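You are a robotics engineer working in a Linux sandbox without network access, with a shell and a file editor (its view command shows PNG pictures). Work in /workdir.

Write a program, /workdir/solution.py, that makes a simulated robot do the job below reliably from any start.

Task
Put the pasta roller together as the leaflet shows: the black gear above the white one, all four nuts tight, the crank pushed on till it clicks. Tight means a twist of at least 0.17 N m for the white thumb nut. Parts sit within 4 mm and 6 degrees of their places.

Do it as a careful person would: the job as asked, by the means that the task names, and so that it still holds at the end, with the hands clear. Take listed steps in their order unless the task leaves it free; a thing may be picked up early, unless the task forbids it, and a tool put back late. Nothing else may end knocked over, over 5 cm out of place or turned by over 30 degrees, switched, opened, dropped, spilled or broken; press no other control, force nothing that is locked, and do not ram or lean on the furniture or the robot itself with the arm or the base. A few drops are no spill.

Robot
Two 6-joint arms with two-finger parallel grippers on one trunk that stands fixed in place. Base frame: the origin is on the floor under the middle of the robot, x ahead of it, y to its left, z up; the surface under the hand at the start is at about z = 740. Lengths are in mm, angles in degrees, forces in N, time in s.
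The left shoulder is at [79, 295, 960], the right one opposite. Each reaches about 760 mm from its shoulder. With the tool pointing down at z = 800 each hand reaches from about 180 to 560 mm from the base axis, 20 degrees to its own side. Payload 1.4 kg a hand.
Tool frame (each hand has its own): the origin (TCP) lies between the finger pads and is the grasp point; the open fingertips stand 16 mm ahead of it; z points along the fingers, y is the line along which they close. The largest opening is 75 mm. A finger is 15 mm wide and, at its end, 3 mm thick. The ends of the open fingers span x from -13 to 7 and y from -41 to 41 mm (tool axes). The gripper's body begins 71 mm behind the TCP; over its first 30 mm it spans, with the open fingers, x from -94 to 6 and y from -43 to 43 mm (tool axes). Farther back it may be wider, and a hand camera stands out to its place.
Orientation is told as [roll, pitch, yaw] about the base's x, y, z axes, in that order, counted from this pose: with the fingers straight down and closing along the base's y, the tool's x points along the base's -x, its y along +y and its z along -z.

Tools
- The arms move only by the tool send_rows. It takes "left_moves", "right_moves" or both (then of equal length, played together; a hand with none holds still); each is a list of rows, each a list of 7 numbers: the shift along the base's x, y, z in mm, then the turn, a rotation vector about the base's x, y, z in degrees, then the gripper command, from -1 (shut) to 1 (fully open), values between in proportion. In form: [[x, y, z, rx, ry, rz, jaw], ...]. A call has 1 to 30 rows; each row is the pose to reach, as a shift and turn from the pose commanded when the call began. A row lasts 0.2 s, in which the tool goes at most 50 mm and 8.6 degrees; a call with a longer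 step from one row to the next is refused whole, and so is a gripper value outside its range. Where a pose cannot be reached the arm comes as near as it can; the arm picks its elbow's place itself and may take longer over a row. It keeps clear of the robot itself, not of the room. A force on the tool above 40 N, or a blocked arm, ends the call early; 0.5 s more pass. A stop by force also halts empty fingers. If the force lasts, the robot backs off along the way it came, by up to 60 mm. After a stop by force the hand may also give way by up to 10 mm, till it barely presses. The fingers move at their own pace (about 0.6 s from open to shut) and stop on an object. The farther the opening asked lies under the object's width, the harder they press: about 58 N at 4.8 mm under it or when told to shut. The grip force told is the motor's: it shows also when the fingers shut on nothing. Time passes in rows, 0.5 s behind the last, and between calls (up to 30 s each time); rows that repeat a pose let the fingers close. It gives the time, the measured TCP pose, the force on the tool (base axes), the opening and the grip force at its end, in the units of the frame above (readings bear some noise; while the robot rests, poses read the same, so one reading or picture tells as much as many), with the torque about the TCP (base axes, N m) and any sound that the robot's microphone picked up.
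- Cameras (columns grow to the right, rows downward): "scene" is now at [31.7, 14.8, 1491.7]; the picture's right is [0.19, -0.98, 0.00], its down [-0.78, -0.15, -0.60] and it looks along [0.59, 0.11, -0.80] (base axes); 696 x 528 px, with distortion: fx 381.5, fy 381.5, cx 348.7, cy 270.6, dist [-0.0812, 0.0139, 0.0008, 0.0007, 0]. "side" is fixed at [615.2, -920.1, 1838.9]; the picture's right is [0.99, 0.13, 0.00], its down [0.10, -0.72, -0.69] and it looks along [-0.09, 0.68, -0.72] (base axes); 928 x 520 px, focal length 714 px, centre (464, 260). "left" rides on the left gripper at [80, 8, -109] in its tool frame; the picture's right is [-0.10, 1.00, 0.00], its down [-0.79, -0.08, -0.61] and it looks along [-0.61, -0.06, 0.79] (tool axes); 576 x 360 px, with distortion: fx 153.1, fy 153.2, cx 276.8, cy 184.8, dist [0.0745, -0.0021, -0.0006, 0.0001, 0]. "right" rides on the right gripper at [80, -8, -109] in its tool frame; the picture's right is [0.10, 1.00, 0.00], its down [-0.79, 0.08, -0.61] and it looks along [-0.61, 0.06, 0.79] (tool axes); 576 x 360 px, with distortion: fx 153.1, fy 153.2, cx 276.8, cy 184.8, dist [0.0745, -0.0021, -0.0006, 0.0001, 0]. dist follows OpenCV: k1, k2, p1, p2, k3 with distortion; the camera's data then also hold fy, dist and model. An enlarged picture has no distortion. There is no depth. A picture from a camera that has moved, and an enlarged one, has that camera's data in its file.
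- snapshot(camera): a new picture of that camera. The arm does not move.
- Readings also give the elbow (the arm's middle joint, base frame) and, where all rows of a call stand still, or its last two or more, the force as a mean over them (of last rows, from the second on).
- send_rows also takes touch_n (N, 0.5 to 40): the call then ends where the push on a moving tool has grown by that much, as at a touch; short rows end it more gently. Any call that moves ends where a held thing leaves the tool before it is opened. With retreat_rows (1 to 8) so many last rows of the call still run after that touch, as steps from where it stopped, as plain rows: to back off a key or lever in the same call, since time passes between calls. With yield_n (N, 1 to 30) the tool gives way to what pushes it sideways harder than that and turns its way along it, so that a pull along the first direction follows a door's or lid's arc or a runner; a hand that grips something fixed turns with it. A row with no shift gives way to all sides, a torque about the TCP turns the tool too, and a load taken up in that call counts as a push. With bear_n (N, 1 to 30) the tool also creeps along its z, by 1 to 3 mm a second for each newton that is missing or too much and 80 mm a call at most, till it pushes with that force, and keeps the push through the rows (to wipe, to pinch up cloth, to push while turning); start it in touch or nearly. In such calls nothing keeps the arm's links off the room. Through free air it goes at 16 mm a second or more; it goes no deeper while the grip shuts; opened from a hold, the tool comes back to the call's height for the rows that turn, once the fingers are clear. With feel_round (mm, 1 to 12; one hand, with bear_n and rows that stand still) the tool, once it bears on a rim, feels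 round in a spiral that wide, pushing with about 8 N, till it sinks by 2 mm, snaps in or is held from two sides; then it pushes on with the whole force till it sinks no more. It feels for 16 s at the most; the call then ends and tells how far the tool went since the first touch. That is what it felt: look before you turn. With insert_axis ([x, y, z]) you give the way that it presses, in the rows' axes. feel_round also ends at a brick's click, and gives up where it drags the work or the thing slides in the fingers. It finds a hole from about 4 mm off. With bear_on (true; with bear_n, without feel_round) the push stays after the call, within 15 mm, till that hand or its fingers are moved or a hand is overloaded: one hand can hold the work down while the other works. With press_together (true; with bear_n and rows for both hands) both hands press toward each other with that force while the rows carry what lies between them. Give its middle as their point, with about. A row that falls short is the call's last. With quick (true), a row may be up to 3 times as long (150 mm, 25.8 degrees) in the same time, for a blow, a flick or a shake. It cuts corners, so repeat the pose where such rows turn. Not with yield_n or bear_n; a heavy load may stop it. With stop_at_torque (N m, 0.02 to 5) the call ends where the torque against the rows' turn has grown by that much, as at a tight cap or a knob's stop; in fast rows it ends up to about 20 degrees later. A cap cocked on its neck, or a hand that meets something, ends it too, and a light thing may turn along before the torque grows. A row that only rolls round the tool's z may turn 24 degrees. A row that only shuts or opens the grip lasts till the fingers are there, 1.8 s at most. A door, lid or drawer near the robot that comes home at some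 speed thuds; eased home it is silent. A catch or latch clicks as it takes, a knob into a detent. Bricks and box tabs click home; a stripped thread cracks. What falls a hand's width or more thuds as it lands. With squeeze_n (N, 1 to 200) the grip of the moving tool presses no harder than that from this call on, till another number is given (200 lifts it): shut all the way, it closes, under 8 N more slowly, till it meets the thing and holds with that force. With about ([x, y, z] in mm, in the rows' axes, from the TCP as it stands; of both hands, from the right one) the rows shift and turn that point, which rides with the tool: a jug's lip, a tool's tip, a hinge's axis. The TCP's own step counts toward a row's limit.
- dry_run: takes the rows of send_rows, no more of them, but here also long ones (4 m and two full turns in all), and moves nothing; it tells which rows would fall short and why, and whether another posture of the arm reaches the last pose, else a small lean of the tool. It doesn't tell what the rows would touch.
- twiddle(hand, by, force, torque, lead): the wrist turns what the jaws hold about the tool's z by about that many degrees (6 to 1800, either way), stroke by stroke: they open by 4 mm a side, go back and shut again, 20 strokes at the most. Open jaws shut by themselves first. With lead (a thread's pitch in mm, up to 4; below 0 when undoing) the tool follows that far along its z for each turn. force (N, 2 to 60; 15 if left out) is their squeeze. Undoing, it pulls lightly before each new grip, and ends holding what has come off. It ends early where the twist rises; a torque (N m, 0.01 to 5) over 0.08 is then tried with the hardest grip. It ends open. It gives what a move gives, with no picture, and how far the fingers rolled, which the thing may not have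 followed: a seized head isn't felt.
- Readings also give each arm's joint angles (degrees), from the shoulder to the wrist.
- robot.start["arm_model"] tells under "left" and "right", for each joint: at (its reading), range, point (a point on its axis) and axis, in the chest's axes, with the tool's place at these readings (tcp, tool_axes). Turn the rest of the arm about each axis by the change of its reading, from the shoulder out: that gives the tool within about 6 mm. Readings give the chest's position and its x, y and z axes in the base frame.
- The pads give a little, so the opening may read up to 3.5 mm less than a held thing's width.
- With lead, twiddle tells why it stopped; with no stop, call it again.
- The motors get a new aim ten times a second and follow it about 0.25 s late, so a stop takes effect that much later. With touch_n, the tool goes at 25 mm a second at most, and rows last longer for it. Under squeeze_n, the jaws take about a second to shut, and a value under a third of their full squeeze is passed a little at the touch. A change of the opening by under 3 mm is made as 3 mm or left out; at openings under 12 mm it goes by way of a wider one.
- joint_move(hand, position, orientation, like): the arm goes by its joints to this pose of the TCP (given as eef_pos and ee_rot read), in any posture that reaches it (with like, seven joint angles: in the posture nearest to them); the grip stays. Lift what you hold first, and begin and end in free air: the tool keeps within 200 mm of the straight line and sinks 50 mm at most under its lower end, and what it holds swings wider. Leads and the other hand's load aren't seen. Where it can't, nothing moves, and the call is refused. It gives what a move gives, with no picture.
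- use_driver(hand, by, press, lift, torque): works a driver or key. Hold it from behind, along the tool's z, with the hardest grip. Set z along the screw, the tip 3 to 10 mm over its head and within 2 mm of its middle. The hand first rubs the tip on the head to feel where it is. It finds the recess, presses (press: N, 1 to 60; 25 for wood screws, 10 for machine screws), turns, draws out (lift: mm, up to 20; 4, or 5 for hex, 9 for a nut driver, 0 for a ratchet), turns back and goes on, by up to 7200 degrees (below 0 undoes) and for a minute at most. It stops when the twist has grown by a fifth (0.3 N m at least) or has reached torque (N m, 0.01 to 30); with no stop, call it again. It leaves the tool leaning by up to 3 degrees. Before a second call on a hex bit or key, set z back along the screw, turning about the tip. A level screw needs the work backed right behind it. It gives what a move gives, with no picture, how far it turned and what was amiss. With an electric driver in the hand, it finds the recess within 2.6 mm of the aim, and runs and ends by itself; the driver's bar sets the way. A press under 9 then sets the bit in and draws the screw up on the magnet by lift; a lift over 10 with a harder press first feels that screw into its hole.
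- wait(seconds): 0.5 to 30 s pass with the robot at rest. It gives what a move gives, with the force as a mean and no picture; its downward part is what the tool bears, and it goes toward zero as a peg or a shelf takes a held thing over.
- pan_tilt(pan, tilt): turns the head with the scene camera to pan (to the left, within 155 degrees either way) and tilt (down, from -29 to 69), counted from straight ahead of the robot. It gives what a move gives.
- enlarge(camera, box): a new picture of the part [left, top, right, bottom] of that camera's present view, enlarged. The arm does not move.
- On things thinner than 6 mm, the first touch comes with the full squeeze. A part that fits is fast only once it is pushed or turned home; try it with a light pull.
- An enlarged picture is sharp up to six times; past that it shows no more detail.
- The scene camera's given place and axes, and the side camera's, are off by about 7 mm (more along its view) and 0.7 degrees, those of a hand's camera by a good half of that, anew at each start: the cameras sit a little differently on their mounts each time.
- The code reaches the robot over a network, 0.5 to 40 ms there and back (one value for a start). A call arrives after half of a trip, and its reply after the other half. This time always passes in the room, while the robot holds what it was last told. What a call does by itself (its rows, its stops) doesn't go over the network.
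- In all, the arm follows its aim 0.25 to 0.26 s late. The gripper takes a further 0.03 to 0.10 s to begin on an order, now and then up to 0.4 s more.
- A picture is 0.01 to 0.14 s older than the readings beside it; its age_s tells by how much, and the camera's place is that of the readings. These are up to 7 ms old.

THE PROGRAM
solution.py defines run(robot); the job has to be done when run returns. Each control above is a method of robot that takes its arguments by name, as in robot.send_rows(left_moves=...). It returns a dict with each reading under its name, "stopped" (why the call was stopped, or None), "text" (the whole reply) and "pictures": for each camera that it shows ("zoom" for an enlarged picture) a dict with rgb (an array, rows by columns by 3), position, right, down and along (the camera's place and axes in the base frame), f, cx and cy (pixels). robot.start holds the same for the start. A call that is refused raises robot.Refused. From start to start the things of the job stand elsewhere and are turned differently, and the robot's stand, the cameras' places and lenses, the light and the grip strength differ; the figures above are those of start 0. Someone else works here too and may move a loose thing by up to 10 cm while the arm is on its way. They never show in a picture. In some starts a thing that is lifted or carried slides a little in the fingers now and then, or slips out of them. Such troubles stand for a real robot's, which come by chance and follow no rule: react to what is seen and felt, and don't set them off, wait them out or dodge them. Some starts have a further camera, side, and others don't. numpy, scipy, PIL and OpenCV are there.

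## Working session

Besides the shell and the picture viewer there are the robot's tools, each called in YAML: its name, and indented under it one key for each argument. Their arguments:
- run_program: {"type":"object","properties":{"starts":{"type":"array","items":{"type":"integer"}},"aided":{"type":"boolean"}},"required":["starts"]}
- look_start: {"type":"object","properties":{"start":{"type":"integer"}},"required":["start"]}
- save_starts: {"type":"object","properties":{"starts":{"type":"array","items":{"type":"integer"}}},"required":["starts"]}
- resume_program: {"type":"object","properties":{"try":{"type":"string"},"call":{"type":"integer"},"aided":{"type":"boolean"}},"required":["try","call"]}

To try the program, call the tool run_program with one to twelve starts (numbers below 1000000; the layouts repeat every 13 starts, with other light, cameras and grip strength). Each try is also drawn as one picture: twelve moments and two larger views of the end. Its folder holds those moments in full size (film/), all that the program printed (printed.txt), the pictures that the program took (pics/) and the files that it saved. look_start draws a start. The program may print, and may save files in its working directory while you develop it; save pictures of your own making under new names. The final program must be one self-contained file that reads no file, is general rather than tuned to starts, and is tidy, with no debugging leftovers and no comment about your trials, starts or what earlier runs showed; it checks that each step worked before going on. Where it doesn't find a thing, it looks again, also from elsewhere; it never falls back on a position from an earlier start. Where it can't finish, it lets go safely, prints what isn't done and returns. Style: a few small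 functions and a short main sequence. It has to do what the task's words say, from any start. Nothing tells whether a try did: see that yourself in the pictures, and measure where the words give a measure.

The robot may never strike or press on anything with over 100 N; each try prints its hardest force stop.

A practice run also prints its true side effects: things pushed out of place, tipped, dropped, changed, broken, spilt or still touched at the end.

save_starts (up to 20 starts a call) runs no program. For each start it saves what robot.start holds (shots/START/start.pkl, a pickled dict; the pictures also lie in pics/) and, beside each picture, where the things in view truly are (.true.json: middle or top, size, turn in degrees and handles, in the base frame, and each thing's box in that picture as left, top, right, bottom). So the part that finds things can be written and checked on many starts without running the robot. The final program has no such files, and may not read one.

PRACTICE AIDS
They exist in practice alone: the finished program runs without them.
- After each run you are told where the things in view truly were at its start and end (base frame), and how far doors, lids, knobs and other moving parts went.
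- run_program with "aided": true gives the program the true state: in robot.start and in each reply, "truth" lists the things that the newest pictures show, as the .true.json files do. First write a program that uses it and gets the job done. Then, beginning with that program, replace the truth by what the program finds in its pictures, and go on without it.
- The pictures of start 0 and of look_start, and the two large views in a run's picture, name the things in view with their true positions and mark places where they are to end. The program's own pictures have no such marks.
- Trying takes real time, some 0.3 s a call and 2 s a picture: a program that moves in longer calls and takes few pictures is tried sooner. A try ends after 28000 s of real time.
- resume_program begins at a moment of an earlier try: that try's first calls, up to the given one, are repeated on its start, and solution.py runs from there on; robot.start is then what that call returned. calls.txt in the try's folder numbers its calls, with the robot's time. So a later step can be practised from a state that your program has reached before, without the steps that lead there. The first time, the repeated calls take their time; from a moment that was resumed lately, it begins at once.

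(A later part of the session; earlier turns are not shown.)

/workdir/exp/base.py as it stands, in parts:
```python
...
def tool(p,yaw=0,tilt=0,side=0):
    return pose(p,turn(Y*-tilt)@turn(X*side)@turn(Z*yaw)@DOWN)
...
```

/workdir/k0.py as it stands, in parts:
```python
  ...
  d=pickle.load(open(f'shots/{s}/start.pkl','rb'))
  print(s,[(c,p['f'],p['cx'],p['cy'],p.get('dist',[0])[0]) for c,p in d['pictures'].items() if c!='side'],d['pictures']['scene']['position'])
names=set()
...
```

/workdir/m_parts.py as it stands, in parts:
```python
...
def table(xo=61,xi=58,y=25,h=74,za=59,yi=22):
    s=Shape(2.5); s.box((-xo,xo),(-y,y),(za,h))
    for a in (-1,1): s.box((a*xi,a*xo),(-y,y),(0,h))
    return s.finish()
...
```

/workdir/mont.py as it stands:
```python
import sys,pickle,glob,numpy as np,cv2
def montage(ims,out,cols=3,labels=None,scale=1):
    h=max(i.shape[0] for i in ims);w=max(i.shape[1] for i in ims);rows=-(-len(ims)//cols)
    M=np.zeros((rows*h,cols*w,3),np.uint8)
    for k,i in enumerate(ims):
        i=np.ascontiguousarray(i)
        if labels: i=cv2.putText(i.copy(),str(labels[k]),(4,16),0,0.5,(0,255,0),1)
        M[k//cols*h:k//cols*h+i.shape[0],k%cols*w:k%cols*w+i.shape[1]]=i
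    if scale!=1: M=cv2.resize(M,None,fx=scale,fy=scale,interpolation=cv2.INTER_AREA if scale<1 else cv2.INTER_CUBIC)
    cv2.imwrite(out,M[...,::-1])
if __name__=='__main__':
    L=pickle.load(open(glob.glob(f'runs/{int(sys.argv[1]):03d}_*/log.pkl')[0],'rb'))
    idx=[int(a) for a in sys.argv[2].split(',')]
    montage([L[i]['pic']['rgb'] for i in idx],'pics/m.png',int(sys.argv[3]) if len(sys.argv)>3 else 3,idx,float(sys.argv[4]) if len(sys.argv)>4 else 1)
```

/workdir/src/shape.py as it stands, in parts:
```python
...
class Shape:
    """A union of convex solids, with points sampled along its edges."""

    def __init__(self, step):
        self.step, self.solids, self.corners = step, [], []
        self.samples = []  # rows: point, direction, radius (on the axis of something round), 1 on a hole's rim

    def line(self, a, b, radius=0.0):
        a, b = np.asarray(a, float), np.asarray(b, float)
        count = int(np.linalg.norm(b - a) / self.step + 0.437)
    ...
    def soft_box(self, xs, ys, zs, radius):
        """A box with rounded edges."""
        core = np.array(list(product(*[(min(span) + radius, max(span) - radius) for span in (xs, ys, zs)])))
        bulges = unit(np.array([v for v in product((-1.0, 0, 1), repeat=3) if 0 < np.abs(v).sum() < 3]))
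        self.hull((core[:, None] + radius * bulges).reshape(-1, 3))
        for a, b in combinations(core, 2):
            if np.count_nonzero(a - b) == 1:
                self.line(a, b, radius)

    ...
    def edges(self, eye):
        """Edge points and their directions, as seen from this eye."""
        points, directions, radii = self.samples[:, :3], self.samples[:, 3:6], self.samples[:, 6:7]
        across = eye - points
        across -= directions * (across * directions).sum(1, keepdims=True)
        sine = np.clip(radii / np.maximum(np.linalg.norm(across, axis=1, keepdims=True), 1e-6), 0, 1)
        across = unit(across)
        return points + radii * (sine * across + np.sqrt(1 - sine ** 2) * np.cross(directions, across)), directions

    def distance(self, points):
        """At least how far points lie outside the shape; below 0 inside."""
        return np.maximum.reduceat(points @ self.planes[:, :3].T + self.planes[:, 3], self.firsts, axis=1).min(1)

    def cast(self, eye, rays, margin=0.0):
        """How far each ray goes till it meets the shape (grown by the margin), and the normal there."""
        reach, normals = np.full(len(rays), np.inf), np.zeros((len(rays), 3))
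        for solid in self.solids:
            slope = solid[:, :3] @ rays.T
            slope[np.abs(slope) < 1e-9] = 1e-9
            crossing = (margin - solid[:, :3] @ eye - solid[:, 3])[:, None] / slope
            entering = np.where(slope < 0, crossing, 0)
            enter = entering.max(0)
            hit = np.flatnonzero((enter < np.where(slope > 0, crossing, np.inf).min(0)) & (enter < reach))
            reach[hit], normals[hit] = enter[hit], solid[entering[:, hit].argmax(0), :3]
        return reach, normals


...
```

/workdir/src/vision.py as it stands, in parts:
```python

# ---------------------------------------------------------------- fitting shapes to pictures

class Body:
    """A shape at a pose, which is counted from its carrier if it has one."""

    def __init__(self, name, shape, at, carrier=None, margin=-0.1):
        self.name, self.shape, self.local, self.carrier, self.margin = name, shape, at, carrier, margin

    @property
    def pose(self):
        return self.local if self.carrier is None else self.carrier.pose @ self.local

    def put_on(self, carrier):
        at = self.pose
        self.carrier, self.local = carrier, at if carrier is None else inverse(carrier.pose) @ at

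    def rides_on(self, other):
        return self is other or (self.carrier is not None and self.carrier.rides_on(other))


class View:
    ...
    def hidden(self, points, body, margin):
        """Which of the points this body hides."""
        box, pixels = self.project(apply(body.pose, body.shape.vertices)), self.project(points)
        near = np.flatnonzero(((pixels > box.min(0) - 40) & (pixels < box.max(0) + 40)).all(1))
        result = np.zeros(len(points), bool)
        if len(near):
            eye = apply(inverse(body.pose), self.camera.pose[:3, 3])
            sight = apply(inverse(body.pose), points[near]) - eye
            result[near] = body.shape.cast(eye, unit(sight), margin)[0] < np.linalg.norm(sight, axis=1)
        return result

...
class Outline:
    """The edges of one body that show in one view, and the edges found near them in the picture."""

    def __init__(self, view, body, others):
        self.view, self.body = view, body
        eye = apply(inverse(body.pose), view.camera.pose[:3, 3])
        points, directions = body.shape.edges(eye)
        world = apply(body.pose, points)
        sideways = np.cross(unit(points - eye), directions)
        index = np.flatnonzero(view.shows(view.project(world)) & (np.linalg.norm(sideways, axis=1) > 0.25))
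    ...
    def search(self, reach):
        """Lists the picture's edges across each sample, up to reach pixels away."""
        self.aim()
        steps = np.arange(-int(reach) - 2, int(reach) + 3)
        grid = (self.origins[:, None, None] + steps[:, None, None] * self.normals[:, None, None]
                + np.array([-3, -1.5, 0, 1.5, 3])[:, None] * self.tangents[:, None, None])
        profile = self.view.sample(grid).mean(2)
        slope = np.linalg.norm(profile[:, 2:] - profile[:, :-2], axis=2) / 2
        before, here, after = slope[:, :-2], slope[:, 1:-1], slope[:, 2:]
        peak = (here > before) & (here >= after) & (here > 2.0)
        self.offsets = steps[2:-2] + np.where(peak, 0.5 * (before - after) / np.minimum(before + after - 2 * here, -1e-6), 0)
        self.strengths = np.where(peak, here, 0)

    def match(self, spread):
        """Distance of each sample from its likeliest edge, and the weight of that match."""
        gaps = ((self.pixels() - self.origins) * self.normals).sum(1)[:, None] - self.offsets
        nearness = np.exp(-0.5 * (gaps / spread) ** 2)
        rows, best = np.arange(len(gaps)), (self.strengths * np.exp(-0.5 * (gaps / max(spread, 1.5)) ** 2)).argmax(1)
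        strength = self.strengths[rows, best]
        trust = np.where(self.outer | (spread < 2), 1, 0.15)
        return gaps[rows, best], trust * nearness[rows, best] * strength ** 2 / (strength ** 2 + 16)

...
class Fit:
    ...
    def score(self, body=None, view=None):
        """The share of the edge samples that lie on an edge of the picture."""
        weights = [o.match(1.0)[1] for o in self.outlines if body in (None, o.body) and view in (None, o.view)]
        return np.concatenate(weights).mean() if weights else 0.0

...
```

View /workdir/pics/m.png

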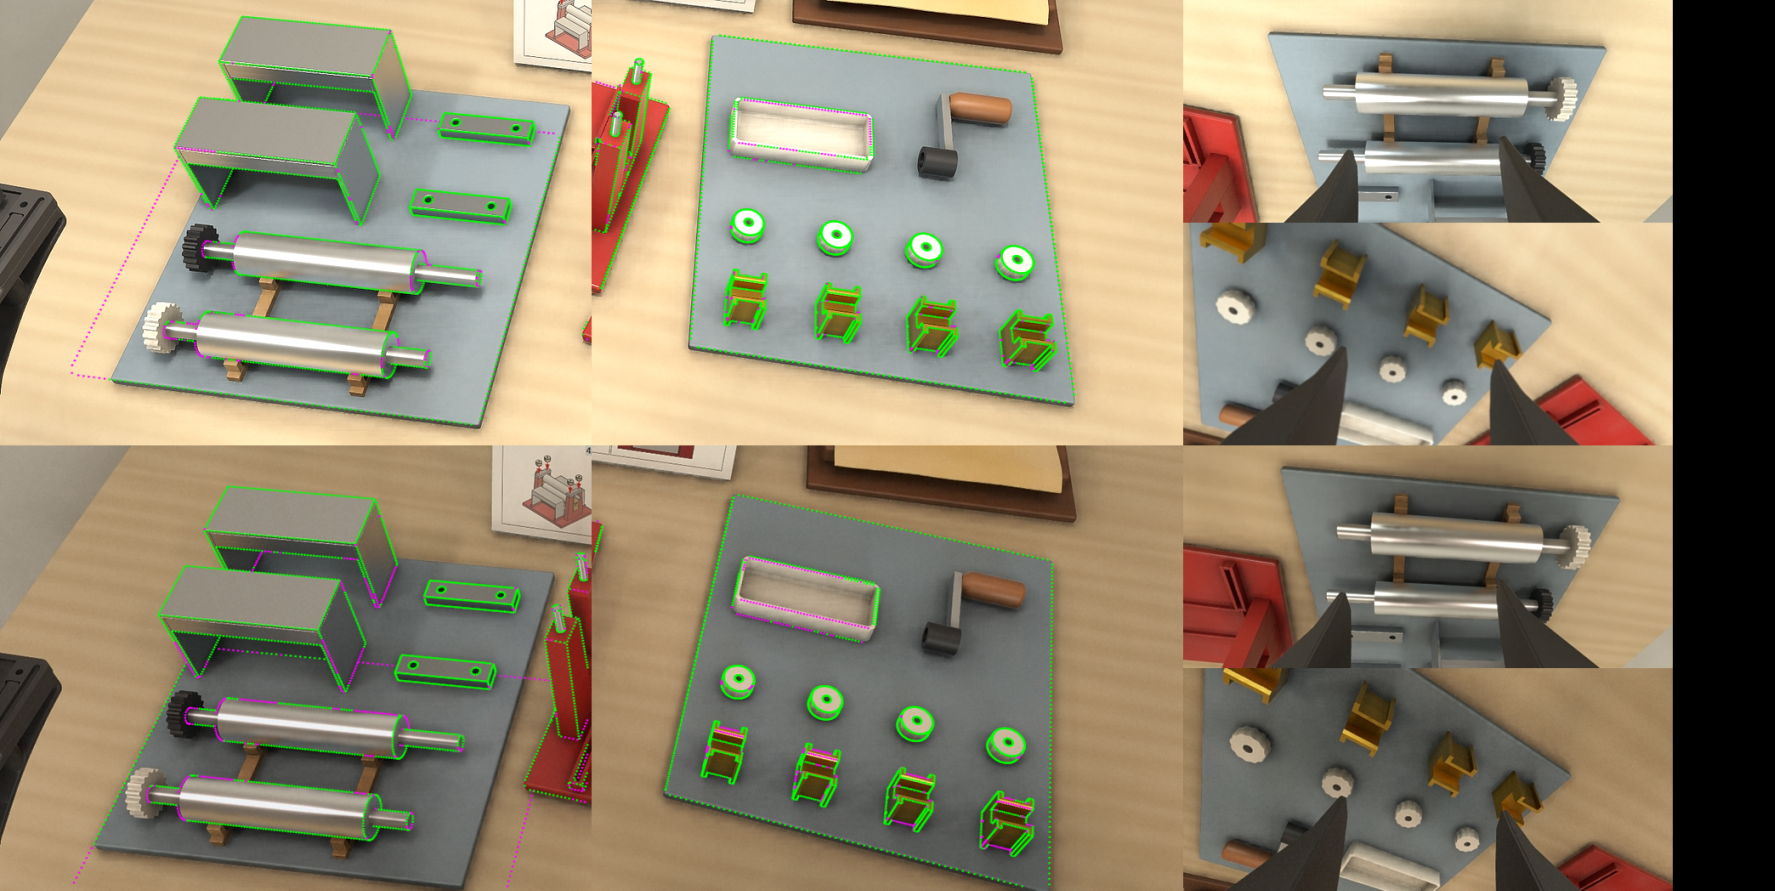

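```bash
cd /workdir && mkdir -p old && cp -r src dev.py old/ && mv t?.py k0.py lay.py m_*.py old/ && cat > src/a_kin.py <<'E'
"""Puts the pasta roller together, in the order of the leaflet.

The head's camera finds the parts by their edges. The hands' cameras measure where each hand truly is and how
a part sits in it. Lengths are in mm and angles in degrees; a pose is a 4 x 4 matrix.
"""
from collections import namedtuple
from itertools import combinations, product

import cv2
import numpy as np
from scipy.linalg import block_diag
from scipy.ndimage import maximum_filter
from scipy.spatial import ConvexHull
from scipy.spatial.transform import Rotation

X, Y, Z = np.eye(3)
SIGNS = (-1, 1)
TABLE_Z = 740


class Setback(Exception):
    """A step did not work, and may be tried again."""


# ---------------------------------------------------------------- poses

def turn(vector):
    return cv2.Rodrigues(np.radians(np.asarray(vector, float)))[0]


def turn_of(matrix):
    return Rotation.from_matrix(matrix[:3, :3]).as_rotvec(degrees=True)


def pose(place=(0, 0, 0), axes=np.eye(3)):
    result = np.eye(4)
    result[:3, :3], result[:3, 3] = axes, place
    return result


def turned(vector):
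    return pose(axes=turn(vector))


def inverse(a):
    return pose(-a[:3, :3].T @ a[:3, 3], a[:3, :3].T)


def apply(a, points):
    return np.asarray(points, float) @ a[:3, :3].T + a[:3, 3]


def difference(a, b):
    """Shift and turn that lead from pose a to pose b, in the axes of a."""
    step = inverse(a) @ b
    return np.r_[step[:3, 3], turn_of(step)]


def nudged(a, step):
    return a @ pose(step[:3], turn(step[3:]))


def length(v):
    return np.linalg.norm(v, axis=-1)


def unit(v):
    return v / np.maximum(length(v), 1e-9)[..., None]


def stride(a, b):
    """How far two poses are apart, where a degree counts as 5.8 mm."""
    step = difference(a, b)
    return max(length(step[:3]), 5.8 * length(step[3:]))


def between(a, b, step):
    """Poses on the straight way from a to b, without a."""
    count = int(stride(a, b) / step) + 1
    return [nudged(a, difference(a, b) * k / count) for k in range(1, count + 1)]


# ---------------------------------------------------------------- an arm's kinematics, from its shoulder

DOWN = np.diag([-1.0, 1.0, -1.0])
UPPER_ARM, FOREARM, WRIST, HAND = 264.0, np.array([245.0, 0, 60]), 74.0, np.array([44.0, 0, 166.3])
JOINT_RANGE = np.array([[-100, -60, 28, -88, -88, -118], [100, 118, 175, 88, 88, 118]])


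def joints_for(tools):
    """Joint angles that give these tool poses; nan beyond the arm's length."""
    axes = tools[..., :3, :3] @ DOWN
    x, y, z = np.moveaxis(tools[..., :3, 3] - tools[..., :3, :3] @ HAND, -1, 0)
    swing = np.arctan2(y, x)
    cos, sin = np.cos(swing)[..., None], np.sin(swing)[..., None]
    outward, sideways = cos * axes[..., 0, :] + sin * axes[..., 1, :], cos * axes[..., 1, :] - sin * axes[..., 0, :]
    pitch = np.arctan2(outward[..., 2], axes[..., 2, 2])
    out, up, fore = np.hypot(x, y) - 20 + WRIST * np.sin(pitch), z + WRIST * np.cos(pitch), length(FOREARM)
    cosine = (out ** 2 + up ** 2 - UPPER_ARM ** 2 - fore ** 2) / (2 * UPPER_ARM * fore)
    bend = np.arccos(np.where(np.abs(cosine) > 1, np.nan, cosine))
    shoulder = np.arctan2(out, up) - np.arctan2(fore * np.sin(bend), UPPER_ARM + fore * cosine)
    elbow = bend + np.arctan2(FOREARM[2], FOREARM[0])
    lean, roll = -np.arcsin(np.clip(sideways[..., 2], -1, 1)), np.arctan2(sideways[..., 0], sideways[..., 1])
    return np.degrees(np.stack([swing, shoulder, elbow, pitch - shoulder - elbow + np.pi, lean, roll], -1))


def chain(q):
    """The tool's pose, and a point and the direction of each joint's axis."""
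    links = [(0 * Z, Z, q[0]), (20 * X, Y, q[1]), (UPPER_ARM * Z, Y, q[2] - 90),
             (FOREARM, Y, q[3] - 90), (-WRIST * Z, X, q[4]), (0 * Z, Z, q[5])]
    at, points, axes = np.eye(4), [], []
    for offset, axis, angle in links:
        at = at @ pose(offset, turn(axis * angle))
        points.append(at[:3, 3])
        axes.append(at[:3, :3] @ axis)
    return at @ pose(DOWN @ HAND, DOWN), np.array(points), np.array(axes)
E
cat > src/b_shape.py <<'E'


# ---------------------------------------------------------------- shapes and bodies

def spokes(axis, count):
    angles = np.linspace(0, 2 * np.pi, count, endpoint=False)[:, None]
    return np.cos(angles) * np.roll(axis, 1) + np.sin(angles) * np.roll(axis, 2)


class Shape:
    """A union of convex solids, with points sampled along its edges."""

    def __init__(self, step):
        self.step, self.solids, self.corners = step, [], []
        self.samples = []  # rows: point, direction, radius (on the axis of something round), 1 on a hole's rim

    def line(self, a, b, radius=0.0):
        a, b = np.asarray(a, float), np.asarray(b, float)
        count = int(length(b - a) / self.step + 0.44)
        for share in (np.arange(count) + 0.5) / max(count, 1):
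            for way in SIGNS if radius else (1,):
                self.samples.append([*(a + share * (b - a)), *(way * unit(b - a)), radius, 0])

    def ring(self, centre, axis, radius, hole=False):
        for spoke in spokes(axis, max(12, int(6.3 * radius / self.step))):
            self.samples.append([*(centre + radius * spoke), *np.cross(axis, spoke), 0, hole])

    def hull(self, points):
        self.corners.append(np.asarray(points, float))
        self.solids.append(np.unique(ConvexHull(points).equations.round(5), axis=0))

    def loft(self, near, far, rims=(0, 1)):
        """The solid between two outlines."""
        outlines = np.array([near, far], float)
        self.hull(np.vstack(outlines))
        for k in range(len(near)):
            self.line(*outlines[:, k])
            for rim in rims:
                self.line(outlines[rim, k - 1], outlines[rim, k])

    def box(self, xs, ys, zs):
        self.loft(*[[(xs[i], ys[j], z) for i, j in ((0, 0), (0, 1), (1, 1), (1, 0))] for z in zs])
        return self

    def soft_box(self, xs, ys, zs, radius):
        """A box with rounded edges."""
        core = np.array(list(product(*[(min(span) + radius, max(span) - radius) for span in (xs, ys, zs)])))
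        bulges = unit(np.array([v for v in product((-1.0, 0, 1), repeat=3) if 0 < np.abs(v).sum() < 3]))
        self.hull((core[:, None] + radius * bulges).reshape(-1, 3))
        for a, b in combinations(core, 2):
            if np.count_nonzero(a - b) == 1:
                self.line(a, b, radius)
        return self

    def rod(self, centre, axis, ends, radius, outlined=True):
        a, b = (np.asarray(centre, float) + end * axis for end in ends)
        rim = radius * spokes(axis, 20 if radius > 6.3 else 12)
        self.hull(np.r_[a + rim, b + rim])
        if outlined:
            self.line(a, b, radius)
            self.ring(a, axis, radius)
            self.ring(b, axis, radius)
        return self

    def finish(self):
        self.planes, self.vertices = np.vstack(self.solids), np.vstack(self.corners)
        self.firsts = np.cumsum([0] + [len(solid) for solid in self.solids[:-1]])
        self.samples = np.array(self.samples).reshape(-1, 8)
        self.half = np.ptp(self.vertices, axis=0) / 2
        self.middle = self.vertices.min(0) + self.half
        balls = np.r_[np.pad(self.vertices, ((0, 0), (0, 1))), self.samples[:, [0, 1, 2, 6]]]
        self.balls = balls[np.unique(balls // 3, axis=0, return_index=True)[1]]
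        return self

    def edges(self, eye):
        """Edge points and their directions, as seen from this eye."""
        points, directions, radii = self.samples[:, :3], self.samples[:, 3:6], self.samples[:, 6:7]
        across = eye - points
        across -= directions * (across * directions).sum(1, keepdims=True)
        sine = np.clip(radii / np.maximum(length(across), 1e-6)[:, None], 0, 1)
        across = unit(across)
        return points + radii * (sine * across + np.sqrt(1 - sine ** 2) * np.cross(directions, across)), directions

    def distance(self, points):
        """At least how far points lie outside the shape; below 0 inside."""
        result = (np.abs(points - self.middle) - self.half).max(1)
        near = result < 60
        heights = points[near] @ self.planes[:, :3].T + self.planes[:, 3]
        result[near] = np.maximum.reduceat(heights, self.firsts, axis=1).min(1)
        return result

    def cast(self, eye, rays, margin=0.0):
        """How far each ray goes till it meets the shape (grown by the margin), and the normal there."""
        reach, normals = np.full(len(rays), np.inf), np.zeros((len(rays), 3))
        for solid in self.solids:
            slope = solid[:, :3] @ rays.T
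            slope[np.abs(slope) < 1e-9] = 1e-9
            crossing = (margin - solid[:, :3] @ eye - solid[:, 3])[:, None] / slope
            entering = np.where(slope < 0, crossing, 0)
            enter = entering.max(0)
            hit = np.flatnonzero((enter < np.where(slope > 0, crossing, np.inf).min(0)) & (enter < reach))
            reach[hit], normals[hit] = enter[hit], solid[entering[:, hit].argmax(0), :3]
        return reach, normals


class Body:
    """A shape at a pose, which is counted from its carrier if it has one."""

    def __init__(self, shape, at, carrier=None, name=""):
        self.shape, self.local, self.carrier, self.name = shape, at, carrier, name

    @property
    def pose(self):
        return self.local if self.carrier is None else self.carrier.pose @ self.local

    @property
    def middle(self):
        return apply(self.pose, self.shape.middle)

    @property
    def vertices(self):
        return apply(self.pose, self.shape.vertices)

    def put_on(self, carrier):
        at = self.pose
        self.carrier, self.local = carrier, at if carrier is None else inverse(carrier.pose) @ at

    def rides_on(self, other):
        return self is other or (self.carrier is not None and self.carrier.rides_on(other))


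def clearance(bodies, others):
    """About how near the bodies come to the others, up to 20 mm; below 0 where they overlap."""
    least = 20
    for pair in product(bodies, others):
        for a, b in (pair, pair[::-1]):
            to_a = inverse(a.pose) @ b.pose
            if (np.abs(apply(to_a, b.shape.middle) - a.shape.middle)
                    - a.shape.half - np.abs(to_a[:3, :3]) @ b.shape.half).max() > least:
                break
            least = min(least, a.shape.distance(apply(to_a, b.shape.skin)).min())
    return least
E
python - <<'E'
import re
s=open('/workdir/src/b_shape.py').read()
s=s.replace('''        balls = np.r_[np.pad(self.vertices, ((0, 0), (0, 1))), self.samples[:, [0, 1, 2, 6]]]
        self.balls = balls[np.unique(balls // 3, axis=0, return_index=True)[1]]
''','''        skin = np.vstack([self.vertices] + [self.edges(np.array(eye))[0] for eye in product((-1e4, 1, 1e4), repeat=3)])
        self.skin = skin[np.unique(skin // 3, axis=0, return_index=True)[1]]
''').replace("for eye in product((-1e4, 1, 1e4), repeat=3)","for eye in product((-1e6, 1e3, 1e6), repeat=3)")
open('/workdir/src/b_shape.py','w').write(s)
E
cat > src/c_parts.py <<'E'


# ---------------------------------------------------------------- the parts and the hand
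# Each part has x along the rollers, toward the crank, and z up, as it sits in the finished machine.

def frame_shape():
    s = Shape(3).soft_box((-99.6, 99.6), (-92.7, 92.7), (4.2, 13.6), 2.8)
    s.hull(list(product((-80, 80), (-75, 75), (0, 5))))
    for a in SIGNS:
        s.box((a * 72.05, a * 87.9), (-10.6, 10.6), (13.6, 46.1))
        s.box((a * 55.8, a * 58.6), (-26.7, 26.7), (13.6, 17.9))
        s.box((-55.8, 55.8), (a * 23.9, a * 26.7), (13.6, 17.9))
    for a, b in product(SIGNS, SIGNS):
        post = ((10.6, 13.6), (45.8, 13.6), (35.9, 115), (12.2, 115), (10.6, 111.2))
        s.loft(*[[(a * x, b * y, z) for y, z in post] for x in (72.05, 87.9)])
        s.rod((a * 80, b * 25, 0), Z, (115, 137), 2.85)
        for xs in ((54.2, 57.1), (61.8, 64.7)):
            s.box(a * np.array(xs), (b * 31.3, b * 88.7), (13.6, 22.1))
        for ys in ((31.3, 34.2), (85.8, 88.7)):
            s.box((a * 57.1, a * 61.8), b * np.array(ys), (13.6, 22.1))
    return s.finish()


def tray_shape():
    s = Shape(2.5)
    for a in SIGNS:
        s.box((a * 52.9, a * 55), (-19, 19), (0.4, 20)).box((-51, 51), (a * 20.9, a * 23), (0.4, 20))
    s.samples = [sample for sample in s.samples if abs(sample[5]) < 0.5]
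    for a, b in product(SIGNS, SIGNS):
        corner = ((55, 19), (52.9, 19), (51, 20.9), (51, 23), (54, 22))
        s.hull([(a * x, b * y, z) for x, y in corner for z in (0.4, 20)])
    s.hull(list(product((-52, 52), (-20, 20), (0, 3))))
    return s.finish()


def table_shape():
    s = Shape(2.5).box((-61, 61), (-25, 25), (56.2, 74))
    for a in SIGNS:
        s.box((a * 58.1, a * 61), (-25, 25), (0, 56.2))
    return s.finish()


def block_shape():
    s = Shape(1.5).box((-11.6, 11.6), (-6.3, 6.3), (0, 21))
    for b in SIGNS:
        s.box((-8.6, 8.6), (b * 6.3, b * 10.05), (0, 34))
        for a in SIGNS:
            s.box((a * 8.6, a * 11.6), (b * 6.3, b * 14), (0, 34))
    return s.finish()


def roller_shape(shaft_end):
    s = Shape(2).rod(0 * X, X, (-66.9, 66.9), 16).rod(0 * X, X, (-95.3, shaft_end), 6)
    return s.rod(0 * X, X, (-104, -95.3), 17.5, outlined=False).finish()


def bridge_shape():
    s = Shape(1.5).box((-9, 9), (-37, 37), (0.2, 10))
    for b in SIGNS:
        s.ring(np.array([0, b * 25, 10]), Z, 3.45, hole=True)
    return s.finish()


def nut_shape():
    s = Shape(0.8).rod(0 * Z, Z, (5.3, 16), 11.5).rod(0 * Z, Z, (0, 5.3), 7, outlined=False)
    for z in (0, 16):
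        s.ring(z * Z, Z, 3.1, hole=True)
    return s.finish()


def crank_shape():
    """The bore opens at the origin, and the arm points along y."""
    s = Shape(1.5).rod(0 * X, X, (0, 24.7), 10.95).box((17.1, 23.9), (0, 66.6), (-5.6, 5.6))
    s.ring(0 * X, X, 6.2, hole=True)
    s.rod(60.7 * Y, X, (26, 72), 11, outlined=False)
    s.line((32, 60.7, 0), (68, 60.7, 0), 11)
    s.ring(np.array([72, 60.7, 0]), X, 9.5)
    return s.finish()


def finger_shape(side):
    """In the tool's axes, with the pad at y = 0. A cut gives z, the two edges' x and the two faces' y."""
    cuts = [(16, 7, -3, 0, 2.9), (13.5, 7, -6, -0.2, 3.5), (-11.3, 7.4, -28, 0.8, 7.8), (-48, 7.6, -61.4, 3.1, 23),
            (-52, 7.6, -94, 3.3, 24), (-68, 7.6, -94, 3.3, 24)]
    cuts = [[(x, side * y, z) for x, y in ((a, inner), (a, outer), (b, outer), (b, inner))]
            for z, a, b, inner, outer in cuts]
    s = Shape(2)
    for k in range(3):
        s.loft(cuts[k], cuts[k + 1], rims=() if k else (0,))
    s.hull(np.vstack(cuts[3:]))
    return s.finish()


FINGERS = [finger_shape(side) for side in SIGNS]
PALM = Shape(6).box((-94, 7), (-45, 45), (-92, -66)).finish()
MOTOR = Shape(12).rod(-44 * X, Z, (-260, -92), 42).finish()
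CAMERA_MOUNT = Shape(6).box((-15, 85), (-14, 14), (-140, -118)).box((72, 114), (-24, 24), (-148, -104)).finish()
FURNITURE = [Body(Shape(400).box((150, 950), (-550, 750), (-300, 0)).finish(), pose(TABLE_Z * Z)),
             Body(Shape(20).box((-100, 195), (-450, 450), (0, 160)).finish(), pose(TABLE_Z * Z))]


def hand_bodies(tool, opening):
    """Fingers, palm, wrist and camera mount, riding on the tool."""
    fingers = [Body(shape, pose(side * opening / 2 * Y), tool) for shape, side in zip(FINGERS, SIGNS)]
    return fingers + [Body(shape, pose(), tool) for shape in (PALM, MOTOR, CAMERA_MOUNT)]


# rests: the ways it can lie (a turn from upright), each with the turn about the vertical after which it looks the same
# twins: the turns that leave it as good as before
# pinches: where it can be held (middle, closing axis, width), the first ones being those to fit it by
Kind = namedtuple("Kind", "shape count rests twins pinches", defaults=((), ()))
UPRIGHT, HALF_TURNS = (0, 0, 0), [0 * Z, 180 * Z]
ROLLS = [angle * X for angle in range(-60, 61, 20)]
KINDS = {
    "frame": Kind(frame_shape(), 1, {UPRIGHT: 180}),
    "mat": Kind(Shape(5).soft_box((-150, 150), (-135, 135), (0, 8), 3.8).finish(), 2, {UPRIGHT: 180}),
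    "feed table": Kind(table_shape(), 2, {UPRIGHT: 180, (90, 0, 0): 360}, HALF_TURNS,
                       [((x, 0, 66), Y, 50) for x in (0, -25, 25)]),
    "black roller": Kind(roller_shape(112), 1, {UPRIGHT: 360}, ROLLS, [((x, 0, 0), Y, 32) for x in (0, -15, 15)]),
    "white roller": Kind(roller_shape(93.8), 1, {UPRIGHT: 360}, ROLLS, [((x, 0, 0), Y, 32) for x in (0, -15, 15)]),
    "tray": Kind(tray_shape(), 1, {UPRIGHT: 180}, HALF_TURNS,
                 [((x, 0, 15), Y, 46) for x in (0, -20, 20, -35, 35)] + [((a * 54, 0, 15), X, 2) for a in SIGNS]),
    "crank": Kind(crank_shape(), 1, {UPRIGHT: 360, (180, 0, 0): 360}, [angle * X for angle in range(0, 360, 30)],
                  [((20.5, y, 0), X, 7) for y in (24, 32)]),
    "bridge": Kind(bridge_shape(), 2, {UPRIGHT: 180, (0, 90, 0): 180}, HALF_TURNS,
                   [((0, y, 6), X, 18) for y in (0, -10, 10)] + [((0, 0, 5), Z, 10)]),
    "block": Kind(block_shape(), 4, {UPRIGHT: 180, (90, 0, 0): 360, (0, 90, 0): 360, (180, 0, 0): 180}, HALF_TURNS,
                  [((0, 0, 19), X, 23), ((0, 0, 19), Y, 28)]),
    "nut": Kind(nut_shape(), 4, {UPRIGHT: 1, (180, 0, 0): 1, (90, 0, 0): 360}, [a * Z for a in range(0, 360, 30)],
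                [((0, 0, 11), spoke, 23.5) for spoke in spokes(Z, 12)[:6]]),
}
E
cat > src/d_vision.py <<'E'


# ---------------------------------------------------------------- fitting shapes to pictures

def camera_pose(picture):
    u, _, v = np.linalg.svd(np.c_[picture["right"], picture["down"], picture["along"]])
    return pose(picture["position"], u @ v)


class View:
    """A picture, and the body that is its camera."""

    def __init__(self, picture, camera):
        self.camera, self.f, self.centre = camera, picture["f"], np.array([picture["cx"], picture["cy"]])
        self.image = cv2.GaussianBlur(np.asarray(picture["rgb"], np.float32), (0, 0), 0.8)
        self.size = np.array(self.image.shape[1::-1])

    def project(self, points):
        local = apply(inverse(self.camera.pose), points)
        return local[..., :2] / np.maximum(local[..., 2:], 1) * self.f + self.centre

    def enlarged(self, robot, points, border):
        """A new, enlarged view of these points."""
        pixels = np.clip(self.project(points), self.centre - 0.9 * self.f, self.centre + 0.9 * self.f)
        box = np.clip([pixels.min(0) - border, pixels.max(0) + border], 0, self.size)
        reply = robot.enlarge(camera=self.camera.name, box=box.astype(int).ravel().tolist())
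        return View(reply["pictures"]["zoom"], self.camera)

    def scale(self, point):
        """Pixels to a mm."""
        return self.f / length(point - self.camera.pose[:3, 3])

    def shows(self, points):
        pixels = self.project(points)
        return ((pixels > 4) & (pixels < self.size - 5)).all(-1)

    def hidden(self, points, body, margin):
        """Which of the points this body hides."""
        box, pixels = self.project(body.vertices), self.project(points)
        near = np.flatnonzero(((pixels > box.min(0) - 10) & (pixels < box.max(0) + 10)).all(1))
        result = np.zeros(len(points), bool)
        if len(near):
            eye = apply(inverse(body.pose), self.camera.pose[:3, 3])
            sight = apply(inverse(body.pose), points[near]) - eye
            result[near] = body.shape.cast(eye, unit(sight), margin)[0] < length(sight) - 3 * max(margin, 0)
        return result

    def sample(self, pixels):
        flat = pixels.reshape(len(pixels), -1, 2).astype(np.float32)
        values = cv2.remap(self.image, flat, None, cv2.INTER_LINEAR, borderMode=cv2.BORDER_REPLICATE)
        return values.reshape(*pixels.shape[:-1], 3)

    def edge_maps(self, slack):
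        """For eight directions, how surely an edge across that direction lies within so many pixels."""
        image = cv2.GaussianBlur(self.image, (0, 0), 0.9)
        gx, gy = cv2.Sobel(image, -1, 1, 0, scale=0.125), cv2.Sobel(image, -1, 0, 1, scale=0.125)
        xx, xy, yy = (gx * gx).sum(2), (gx * gy).sum(2), (gy * gy).sum(2)
        disc = cv2.getStructuringElement(cv2.MORPH_ELLIPSE, (2 * int(0.6 * slack) + 1,) * 2)
        maps = [np.maximum((xx - yy) * cos + 2 * xy * sin, 0) / (xx + yy + 16)
                for cos, sin, _ in spokes(Z, 8).astype(np.float32)]
        return np.array([cv2.GaussianBlur(cv2.dilate(m ** 2, disc), (0, 0), max(1.2, 0.6 * slack)) for m in maps])


class Outline:
    """The edges of one body that show in one view, and the edges found near them in the picture."""

    def __init__(self, view, body, others=()):
        self.view, self.body = view, body
        eye = apply(inverse(body.pose), view.camera.pose[:3, 3])
        points, directions = body.shape.edges(eye)
        world = apply(body.pose, points)
        sideways = np.cross(unit(points - eye), directions)
        index = np.flatnonzero(view.shows(world) & (length(sideways) > 0.25))
        for other in dict.fromkeys([body, *others]):
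            index = index[~view.hidden(world[index], other, 0.5 if other.shape in FINGERS and other != body else -0.1)]
        sight = points[index] - eye
        beside = unit(sideways[index]) * np.maximum(0.3, 1.2 * length(sight) / view.f)[:, None]
        (near, face), (far, other_face) = (body.shape.cast(eye, unit(sight + way * beside)) for way in SIGNS)
        hole = body.shape.samples[index, 7] > 0
        crease = hole | (((face * other_face).sum(1) < 0.75) & (np.minimum(near, far) < np.inf))
        self.outer = (np.isinf(near + far) | hole)[crease]
        self.index = index[crease]
        self.points, self.directions = points[self.index], directions[self.index]

    def pixels(self, ahead=0.0):
        return self.view.project(apply(self.body.pose, self.points + ahead * self.directions))

    def aim(self):
        """Notes where each sample lies in the picture, and which way its edge runs."""
        self.origins = self.pixels()
        self.tangents = unit(self.pixels(0.1) - self.origins)
        self.normals = self.tangents[:, ::-1] * [1, -1]
        self.bins = np.round(np.arctan2(self.normals[:, 1], self.normals[:, 0]) / np.pi * 8).astype(int) % 8
        return self

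    def search(self, reach):
        """Lists the picture's edges across each sample, up to reach pixels away."""
        self.aim()
        steps = np.arange(-int(reach) - 2, int(reach) + 3)
        grid = (self.origins[:, None, None] + steps[:, None, None] * self.normals[:, None, None]
                + np.array([-3, -1.5, 0, 1.5, 3])[:, None] * self.tangents[:, None, None])
        profile = self.view.sample(grid).mean(2)
        slope = length(profile[:, 2:] - profile[:, :-2]) / 2
        before, here, after = slope[:, :-2], slope[:, 1:-1], slope[:, 2:]
        peak = (here > before) & (here >= after) & (here > 2.0)
        self.offsets = steps[2:-2] + peak * 0.5 * (before - after) / np.minimum(before + after - 2 * here, -1e-6)
        self.strengths = peak * here

    def travel(self):
        """How far each sample has moved across its edge since it was noted."""
        return ((self.pixels() - self.origins) * self.normals).sum(1)

    def match(self, spread):
        """Distance of each sample from its likeliest edge, and the weight of that match."""
        gaps = self.travel()[:, None] - self.offsets
        best = np.arange(len(gaps)), (self.strengths * np.exp(-0.5 * (gaps / max(spread, 1.5)) ** 2)).argmax(1)
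        trust = np.where(self.outer | (spread < 2), 1, 0.15) * np.exp(-0.5 * (gaps[best] / spread) ** 2)
        return gaps[best], trust * self.strengths[best] ** 2 / (self.strengths[best] ** 2 + 16)

    def gradients(self):
        """The samples in the room, and the change of each gap as its sample moves."""
        world, camera = apply(self.body.pose, self.points), self.view.camera.pose
        local = apply(inverse(camera), world)
        inward = -(self.normals * local[:, :2]).sum(1) / local[:, 2]
        return world, np.c_[self.normals, inward] * (self.view.f / local[:, 2:]) @ camera[:3, :3].T

    def jacobian(self, bodies):
        """The change of each gap as each of these bodies is nudged."""
        world, gradient = self.gradients()
        blocks = []
        for body in bodies:
            axes = (self.body.rides_on(body) - self.view.camera.rides_on(body)) * body.pose[:3, :3]
            blocks += [gradient @ axes, np.radians(np.cross(world - body.pose[:3, 3], gradient)) @ axes]
        return np.hstack(blocks)


def leeway(spreads, body=None, pivot=None):
    """The covariance of a body's pose that may shift and turn so much: by its own axes, or by those of a pivot."""
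    to_body = pose() if body is None else inverse(body.pose) @ pivot
    carry = block_diag(to_body[:3, :3], to_body[:3, :3])
    carry[:3, 3:] = np.radians(np.cross(to_body[:3, 3], to_body[:3, :3], axis=0))
    return carry @ np.diag(np.square(spreads)) @ carry.T


def lying(body, shift, spin, rise=0.05):
    """The leeway of a body that lies on something level."""
    return leeway([shift, shift, rise, 0.02, 0.02, spin], body, pose(body.middle))


class Fit:
    """Moves the loose bodies, each within its leeway, till the seen bodies match the views."""

    def __init__(self, views, seen, loose, others=()):
        self.views, self.seen, self.others = views, seen, [*seen, *others]
        self.loose, self.priors = list(loose), [body.local for body in loose]
        self.stiffness = block_diag(*[np.linalg.inv(spread) for spread in loose.values()])
        self.trace()

    def trace(self):
        outlines = [Outline(view, body, self.others) for view in self.views for body in self.seen
                    if view.shows(apply(body.pose, body.shape.skin)).any()]
        self.outlines = [outline for outline in outlines if len(outline.points) > 3]

    def step(self, matches, noise):
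        drift = np.concatenate([difference(prior, body.local) for prior, body in zip(self.priors, self.loose)])
        self.hessian, slope = self.stiffness, self.stiffness @ drift
        for outline, gaps, weights in matches:
            jacobian = outline.jacobian(self.loose)
            weighted = jacobian.T * weights / noise ** 2
            self.hessian, slope = self.hessian + weighted @ jacobian, slope + weighted @ gaps
        for body, change in zip(self.loose, np.linalg.solve(self.hessian, -slope).reshape(-1, 6)):
            body.local = nudged(body.local, change)

    def refine(self, spreads=(5, 3, 1.8, 1.0)):
        for spread in spreads:
            for outline in self.outlines:
                outline.search(2.5 * spread + 2)
            for _ in range(3):
                self.step([(o, *o.match(spread)) for o in self.outlines], 1.5 * spread)
        return self

    def score(self, body=None):
        """The share of the edge samples that lie on an edge of the picture."""
        weights = np.concatenate([np.zeros(5)] + [o.match(1.0)[1] for o in self.outlines if body in (None, o.body)])
        return weights.mean()

    def likely_shifts(self, reach, count):
        """The shifts in the picture at which the outlines lie best on its edges."""
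        maps = np.pad(self.views[0].edge_maps(1.5), ((0, 0), (reach, reach), (reach, reach)), constant_values=0.1)
        samples = [sample for o in self.outlines for sample in zip(o.aim().origins.round().astype(int), o.bins)]
        votes = np.zeros((2 * reach + 1,) * 2, np.float32)
        for (u, v), k in samples[::len(samples) // 500 + 1]:
            votes += maps[k, v:v + 2 * reach + 1, u:u + 2 * reach + 1]
        return [peak[::-1] - reach for peak in peaks(votes, 7, count)]

    def seek(self, reach, tries=3):
        """Tries the likeliest shifts within so many pixels, and keeps the one that ends best."""
        begin, results = [body.local for body in self.loose], []
        for shift in self.likely_shifts(int(reach), tries):
            self.restore(begin)
            wanted = [outline.aim().normals @ shift for outline in self.outlines]
            for _ in range(2):
                self.step([(o, o.travel() - way, np.ones(len(way))) for o, way in zip(self.outlines, wanted)], 10)
            results.append((self.refine().score(), [body.local for body in self.loose]))
        self.restore(max(results, key=lambda result: result[0], default=(0, begin))[1])
        self.trace()
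        return self.refine((2.5, 1.5, 1.0))

    def restore(self, poses):
        for body, at in zip(self.loose, poses):
            body.local = at


def peaks(votes, apart, count):
    """Where the votes are highest, best first."""
    places = np.argwhere((votes >= maximum_filter(votes, apart)) & (votes > 0.75 * votes.max()))
    return places[np.argsort(-votes[tuple(places.T)])[:count]]


def guesses(view, shape, stances, centre, reach, count):
    """The poses, each a stance moved to within reach of the centre, at which a shape best meets the view's edges."""
    step = max(1.2, length(shape.half) / 16)
    size, corner = int(2 * reach / step), centre - reach * (X + Y)
    maps = view.edge_maps(step * view.scale(centre))
    lens = np.c_[view.f * X, view.f * Y, [*view.centre, 1]] @ inverse(view.camera.pose)[:3]
    votes = np.zeros((len(stances), size, size), np.float32)
    for stance, tally in zip(stances, votes):
        outline = Outline(view, Body(shape, pose(centre) @ stance)).aim()
        weights = np.cumsum(1 + 2.0 * outline.outer)
        for k in np.searchsorted(weights, np.linspace(0, weights[-1], 60)) if len(weights) else ():
            grid_to_picture = lens @ np.c_[[step, 0, 0, 0], [0, step, 0, 0], [*corner + apply(stance, outline.points[k]), 1]]
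            tally += cv2.warpPerspective(maps[outline.bins[k]], grid_to_picture, (size, size),
                                         flags=cv2.INTER_NEAREST | cv2.WARP_INVERSE_MAP)
    return [pose(corner + step * (i * X + j * Y)) @ stances[k] for k, j, i in peaks(votes, (3, 9, 9), count)]
E
cat > src/e_bench.py <<'E'


# ---------------------------------------------------------------- the bench, as the head's camera sees it

AREAS = [(x, y) for x in (560, 340) for y in (400, 130, -140, -340, 600)]


def stance(shape, rest, spin):
    """The pose of a shape that lies in this way with its middle over the origin."""
    at = turned(spin * Z) @ turned(rest) @ pose(-shape.middle)
    return pose(-apply(at, shape.vertices)[:, 2].min() * Z) @ at


def gear_matches(view, body):
    """Whether a roller has a gear of its colour at the right end."""
    if "roller" not in body.name:
        return True
    gear = view.project(apply(body.pose, -100 * X + 10 * spokes(X, 12)))
    brightness = np.median(view.sample(gear)) / np.median(view.image)
    return brightness < 0.55 if "black" in body.name else brightness > 0.7


class Bench:
    """The things on the table."""

    def __init__(self, robot):
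        robot.pan_tilt(pan=10, tilt=55)
        picture = robot.snapshot(camera="scene")["pictures"]["scene"]
        self.robot, self.things = robot, []
        self.whole = View(picture, Body(None, camera_pose(picture), name="scene"))

    def all(self, name):
        return [thing for thing in self.things if thing.name == name]

    def floor(self, place):
        """The point of the table, or of a mat, under this place."""
        point = np.array([*place[:2], TABLE_Z + 4.0])
        return point + (4 if any(mat.shape.distance(apply(inverse(mat.pose), [point])) < 0
                                 for mat in self.all("mat")) else -4) * Z

    def view(self, place, reach):
        corners = self.floor(place) + list(product((-reach, reach), (-reach, reach), (0, 70)))
        return self.whole.enlarged(self.robot, corners, 0)

    def candidate(self, view, name, at):
        """A thing of this kind fitted to the view near this pose, and how well it shows there."""
        body = Body(KINDS[name].shape, at, name=name)
        if name != "mat":
            sight = body.middle - view.camera.pose[:3, 3]
            body.local = pose(sight / sight[2] * (self.floor(body.middle) - body.vertices.min(0))[2]) @ at
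        loose = {body: lying(body, 8, 8, 4 if "roller" in name else 0.05)}
        fit = Fit([view], [body], loose, self.things).refine((8, 5, 3, 1.8, 1.0))
        shown = sum(len(o.points) for o in fit.outlines) / max(len(Outline(view, body).points), 1)
        return fit.score() * min(1, shown / 0.7) * gear_matches(view, body) * view.shows(body.vertices).mean(), body

    def find(self, name, count, areas, reach, rests=(UPRIGHT,)):
        """Adds up to so many things of a kind, each within reach of a place that one of the views shows."""
        kind, candidates, found = KINDS[name], [], []
        stances = [stance(kind.shape, rest, spin) for rest in rests for spin in range(0, kind.rests[rest], 6)]
        for view, place in areas:
            poses = guesses(view, kind.shape, stances, self.floor(place), reach, 2 * kind.count + 2 * len(rests))
            candidates += [self.candidate(view, name, at) for at in poses]
        for score, body in sorted(candidates, key=lambda candidate: -candidate[0]):
            rivals = [thing for thing in self.things if (thing.name == "mat") == (name == "mat")]
            apart = all(length(body.middle - rival.middle) > 1.5 * body.shape.half[:2].min() for rival in rivals)
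            if len(found) < count and score > 0.45 and apart and clearance([body], rivals) > -2:
                found.append(body)
                self.things.append(body)
        return found

    def survey(self):
        """Finds the frame and the mats, sets the camera right by them, and then finds the parts."""
        overview = self.whole.enlarged(self.robot, list(product((250, 750), (-400, 650), [TABLE_Z])), 0)
        for name in ("frame", "mat"):
            self.find(name, KINDS[name].count, [(overview, (500, y)) for y in (-170, 130, 430)], 200)
        areas = [(self.view(thing.middle, 160), thing.middle) for thing in self.things]
        loose = {self.whole.camera: leeway([5, 5, 10, 0.7, 0.7, 0.7]), **{t: lying(t, 30, 5) for t in self.things}}
        Fit([view for view, _ in areas], self.things, loose).refine((10, 7, 5, 3, 1.8, 1.0))
        self.complete(areas[1:])
        if self.missing():
            self.complete([(self.view(place, 190), place) for place in AREAS])

    def missing(self):
        return {name: kind.count - len(self.all(name)) for name, kind in KINDS.items() if len(self.all(name)) < kind.count}

    def complete(self, areas):
        for name, count in self.missing().items():
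            self.find(name, count, areas, 150)
E
rm src/kin.py src/shape.py src/vision.py src/parts.py
cat > dev.py <<'E'
import pickle,glob,time,json,os,sys
for f in sorted(glob.glob('/workdir/src/[a-y]_*.py')): exec(compile(open(f).read(),f,'exec'))
from mont import montage
np.set_printoptions(precision=2,suppress=True,linewidth=170)
def rd(r,h): return pose(r[h+'_eef_pos'], Rotation.from_euler('xyz',r[h+'_ee_rot'],degrees=True).as_matrix()@DOWN)
def load(n,s='*'): return pickle.load(open(glob.glob(f'/workdir/runs/{n:03d}_start{s}/log.pkl')[0],'rb'))
def draw(view,outs,scale=1):
    im=cv2.resize(view.image.astype(np.uint8),None,fx=scale,fy=scale,interpolation=cv2.INTER_CUBIC)
    for o in outs:
        if o.view is not view or not len(o.points): continue
        o.search(4); g,w=o.match(1.0)
        for p,k in zip(o.pixels(),w):
            cv2.circle(im,tuple(np.round(((p+0.5)*scale-0.5)*16).astype(int)),int(10*max(1,scale*.8)),(0,255,0) if k>0.4 else (255,0,255),-1,cv2.LINE_AA,4)
    return im
def truth_bodies(things):
    out=[]
    for t in things:
        n=t['name']; c=np.array(t['centre']); y=t['yaw']
        k=[k for k,w in (('frame','frame'),('tray','tray'),('feed table','feed'),('block','block'),('white roller','white-g'),('black roller','black-g'),('bridge','bridge'),('nut','nut'),('crank','crank')) if w in n][0]
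        if 'roller' in k: T=pose(c,turn((y-90)*Z))@pose([5 if k[0]=='w' else -4,0,0])
        else: T=pose([c[0],c[1],t['foot_top_z'][0]],turn(y*Z))
        out.append(Body(KINDS[k].shape,T,name=k))
    return out
def start_truth(s):
    T={}
    for f in glob.glob(f'/workdir/shots/{s%13}/pics/*.true.json'):
        for t in json.load(open(f))['things']: T[(t['name'],tuple(t['centre']))]=t
    return truth_bodies(T.values())
E
cat > t_survey.py <<'E'
from dev import *
class Fake:
    def __init__(s,n): s.P=[e['pic'] for e in load(8,n) if e['kind']=='pic']
    def pan_tilt(s,**k): pass
    def snapshot(s,camera): return {'pictures':{'scene':s.P[0]}}
    def enlarge(s,camera,box):
        u=(box[0]+box[2])/2
        return {'pictures':{'zoom':s.P[1 if box[2]-box[0]>300 else 2 if u<290 else 3 if u<400 else 4]}}
ims=[]
old=Bench.candidate; S={}
def cand(self,view,name,at):
    r=old(self,view,name,at); S.setdefault(name,[]).append(r); return r
Bench.candidate=cand
for n in map(int,sys.argv[1:]):
    S.clear(); t=time.time(); b=Bench(Fake(n)); c0=b.whole.camera.local; b.survey(); T=start_truth(n)
    print(n,'%.0fs'%(time.time()-t),b.missing(),difference(c0,b.whole.camera.local))
    for k,c in S.items():
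        F=b.all(k); bad=[s for s,x in c if all(length(x.middle-f.middle)>25 or ('roller' in k and x.pose[1,0]>0) for f in F)]
        print('  ',k,np.array([s for s,x in c if x in F]),'false %.2f'%max(bad,default=0),*[min((f.middle-t.middle for t in T if t.name==k),key=length).round(1) for f in F if k not in('mat','crank')])
E
python t_survey.py 6 8 10
```

```text
6 8s {} [ 0.61 -1.1  -1.52 -0.61 -0.45  0.4 ]
   frame [0.77] false 0.37 [-11.8  -9.8   0. ]
   mat [0.59 0.8 ] false 0.60
   feed table [0.87 0.79] false 0.39 [-11.6  -9.4  -0. ] [-10.6  -8.6  -0. ]
   black roller [0.85] false 0.00 [-7.8 -6.6 -5.9]
   white roller [0.58] false 0.71 [ 276.5 -652.8   -6.9]
   tray [0.77] false 0.41 [-10.5  -9.2  -0. ]
   crank [0.73] false 0.38
   bridge [0.92 0.92] false 0.45 [-10.5  -9.4  -0.2] [-10.3  -8.9  -0.2]
   block [0.82 0.83 0.81 0.78] false 0.31 [ -9.9 -10.   -0. ] [-10.2  -9.9   0. ] [ -9.7 -10.1   0. ] [ -9.5 -10.3  -0. ]
   nut [0.9  0.92 0.9  0.88] false 0.45 [-9.8 -9.9 -0. ] [-10.   -9.7  -0. ] [ -9.3 -10.1  -0. ] [ -9.6 -10.1  -0. ]
8 8s {} [-0.33 -2.33 -9.69 -0.53  0.2  -0.2 ]
   frame [0.8] false 0.33 [-2.9 -0.1 -0. ]
   mat [0.93 0.78] false 0.65
   feed table [0.83 0.73] false 0.41 [-0.5  0.7  0. ] [-0.2  0.4  0. ]
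   black roller [0.76] false 0.00 [ 2.2  3.6 -4.5]
   white roller [0.82] false 0.82 [ 2.2 -6.4 -6. ]
   tray [0.69] false 0.42 [-2.  -0.6 -0. ]
   crank [0.74] false 0.24
   bridge [0.87 0.86] false 0.44 [-0.9  0.1 -0.2] [-1.1  0.4 -0.2]
   block [0.78 0.79 0.78 0.77] false 0.54 [-4.3  0.1 -0. ] [-4.3 -0.   0. ] [-3.3  0.3  0. ] [-4.3 -0.2 -0. ]
   nut [0.93 0.87 0.92 0.9 ] false 0.50 [-3.  -0.7 -0. ] [-4.1 -0.9 -0. ] [-4.  -1.2 -0. ] [-4.  -1.4 -0. ]
10 8s {} [ 0.09  1.86  2.67  0.75 -0.15  0.1 ]
   frame [0.68] false 0.40 [-9.7 -1.7 -0. ]
   mat [0.81 0.77] false 0.56
   feed table [0.75 0.65] false 0.61 [-8.  -1.2 -0. ] [-7.8 -1.7 -0. ]
   black roller [0.68] false 0.00 [-3.5  2.1 -7.3]
   white roller [0.79] false 0.79 [-4.  -7.5 -7.4]
   tray [0.72] false 0.39 [-7.8 -2.6 -0. ]
   crank [0.73] false 0.38
   bridge [0.87 0.86] false 0.35 [-8.4 -1.3 -0.2] [-8.3 -1.4 -0.2]
   block [0.59 0.69 0.69 0.69] false 0.48 [-9.2 -2.6 -0. ] [-10.   -1.9  -0. ] [-9.5 -2.3 -0. ] [-14.5  -1.6  -0. ]
   nut [0.86 0.92 0.9  0.89] false 0.48 [-9.  -2.3  0. ] [-9.3 -2.1  0. ] [-9.6 -2.9  0. ] [-8.8 -2.6  0. ]
```

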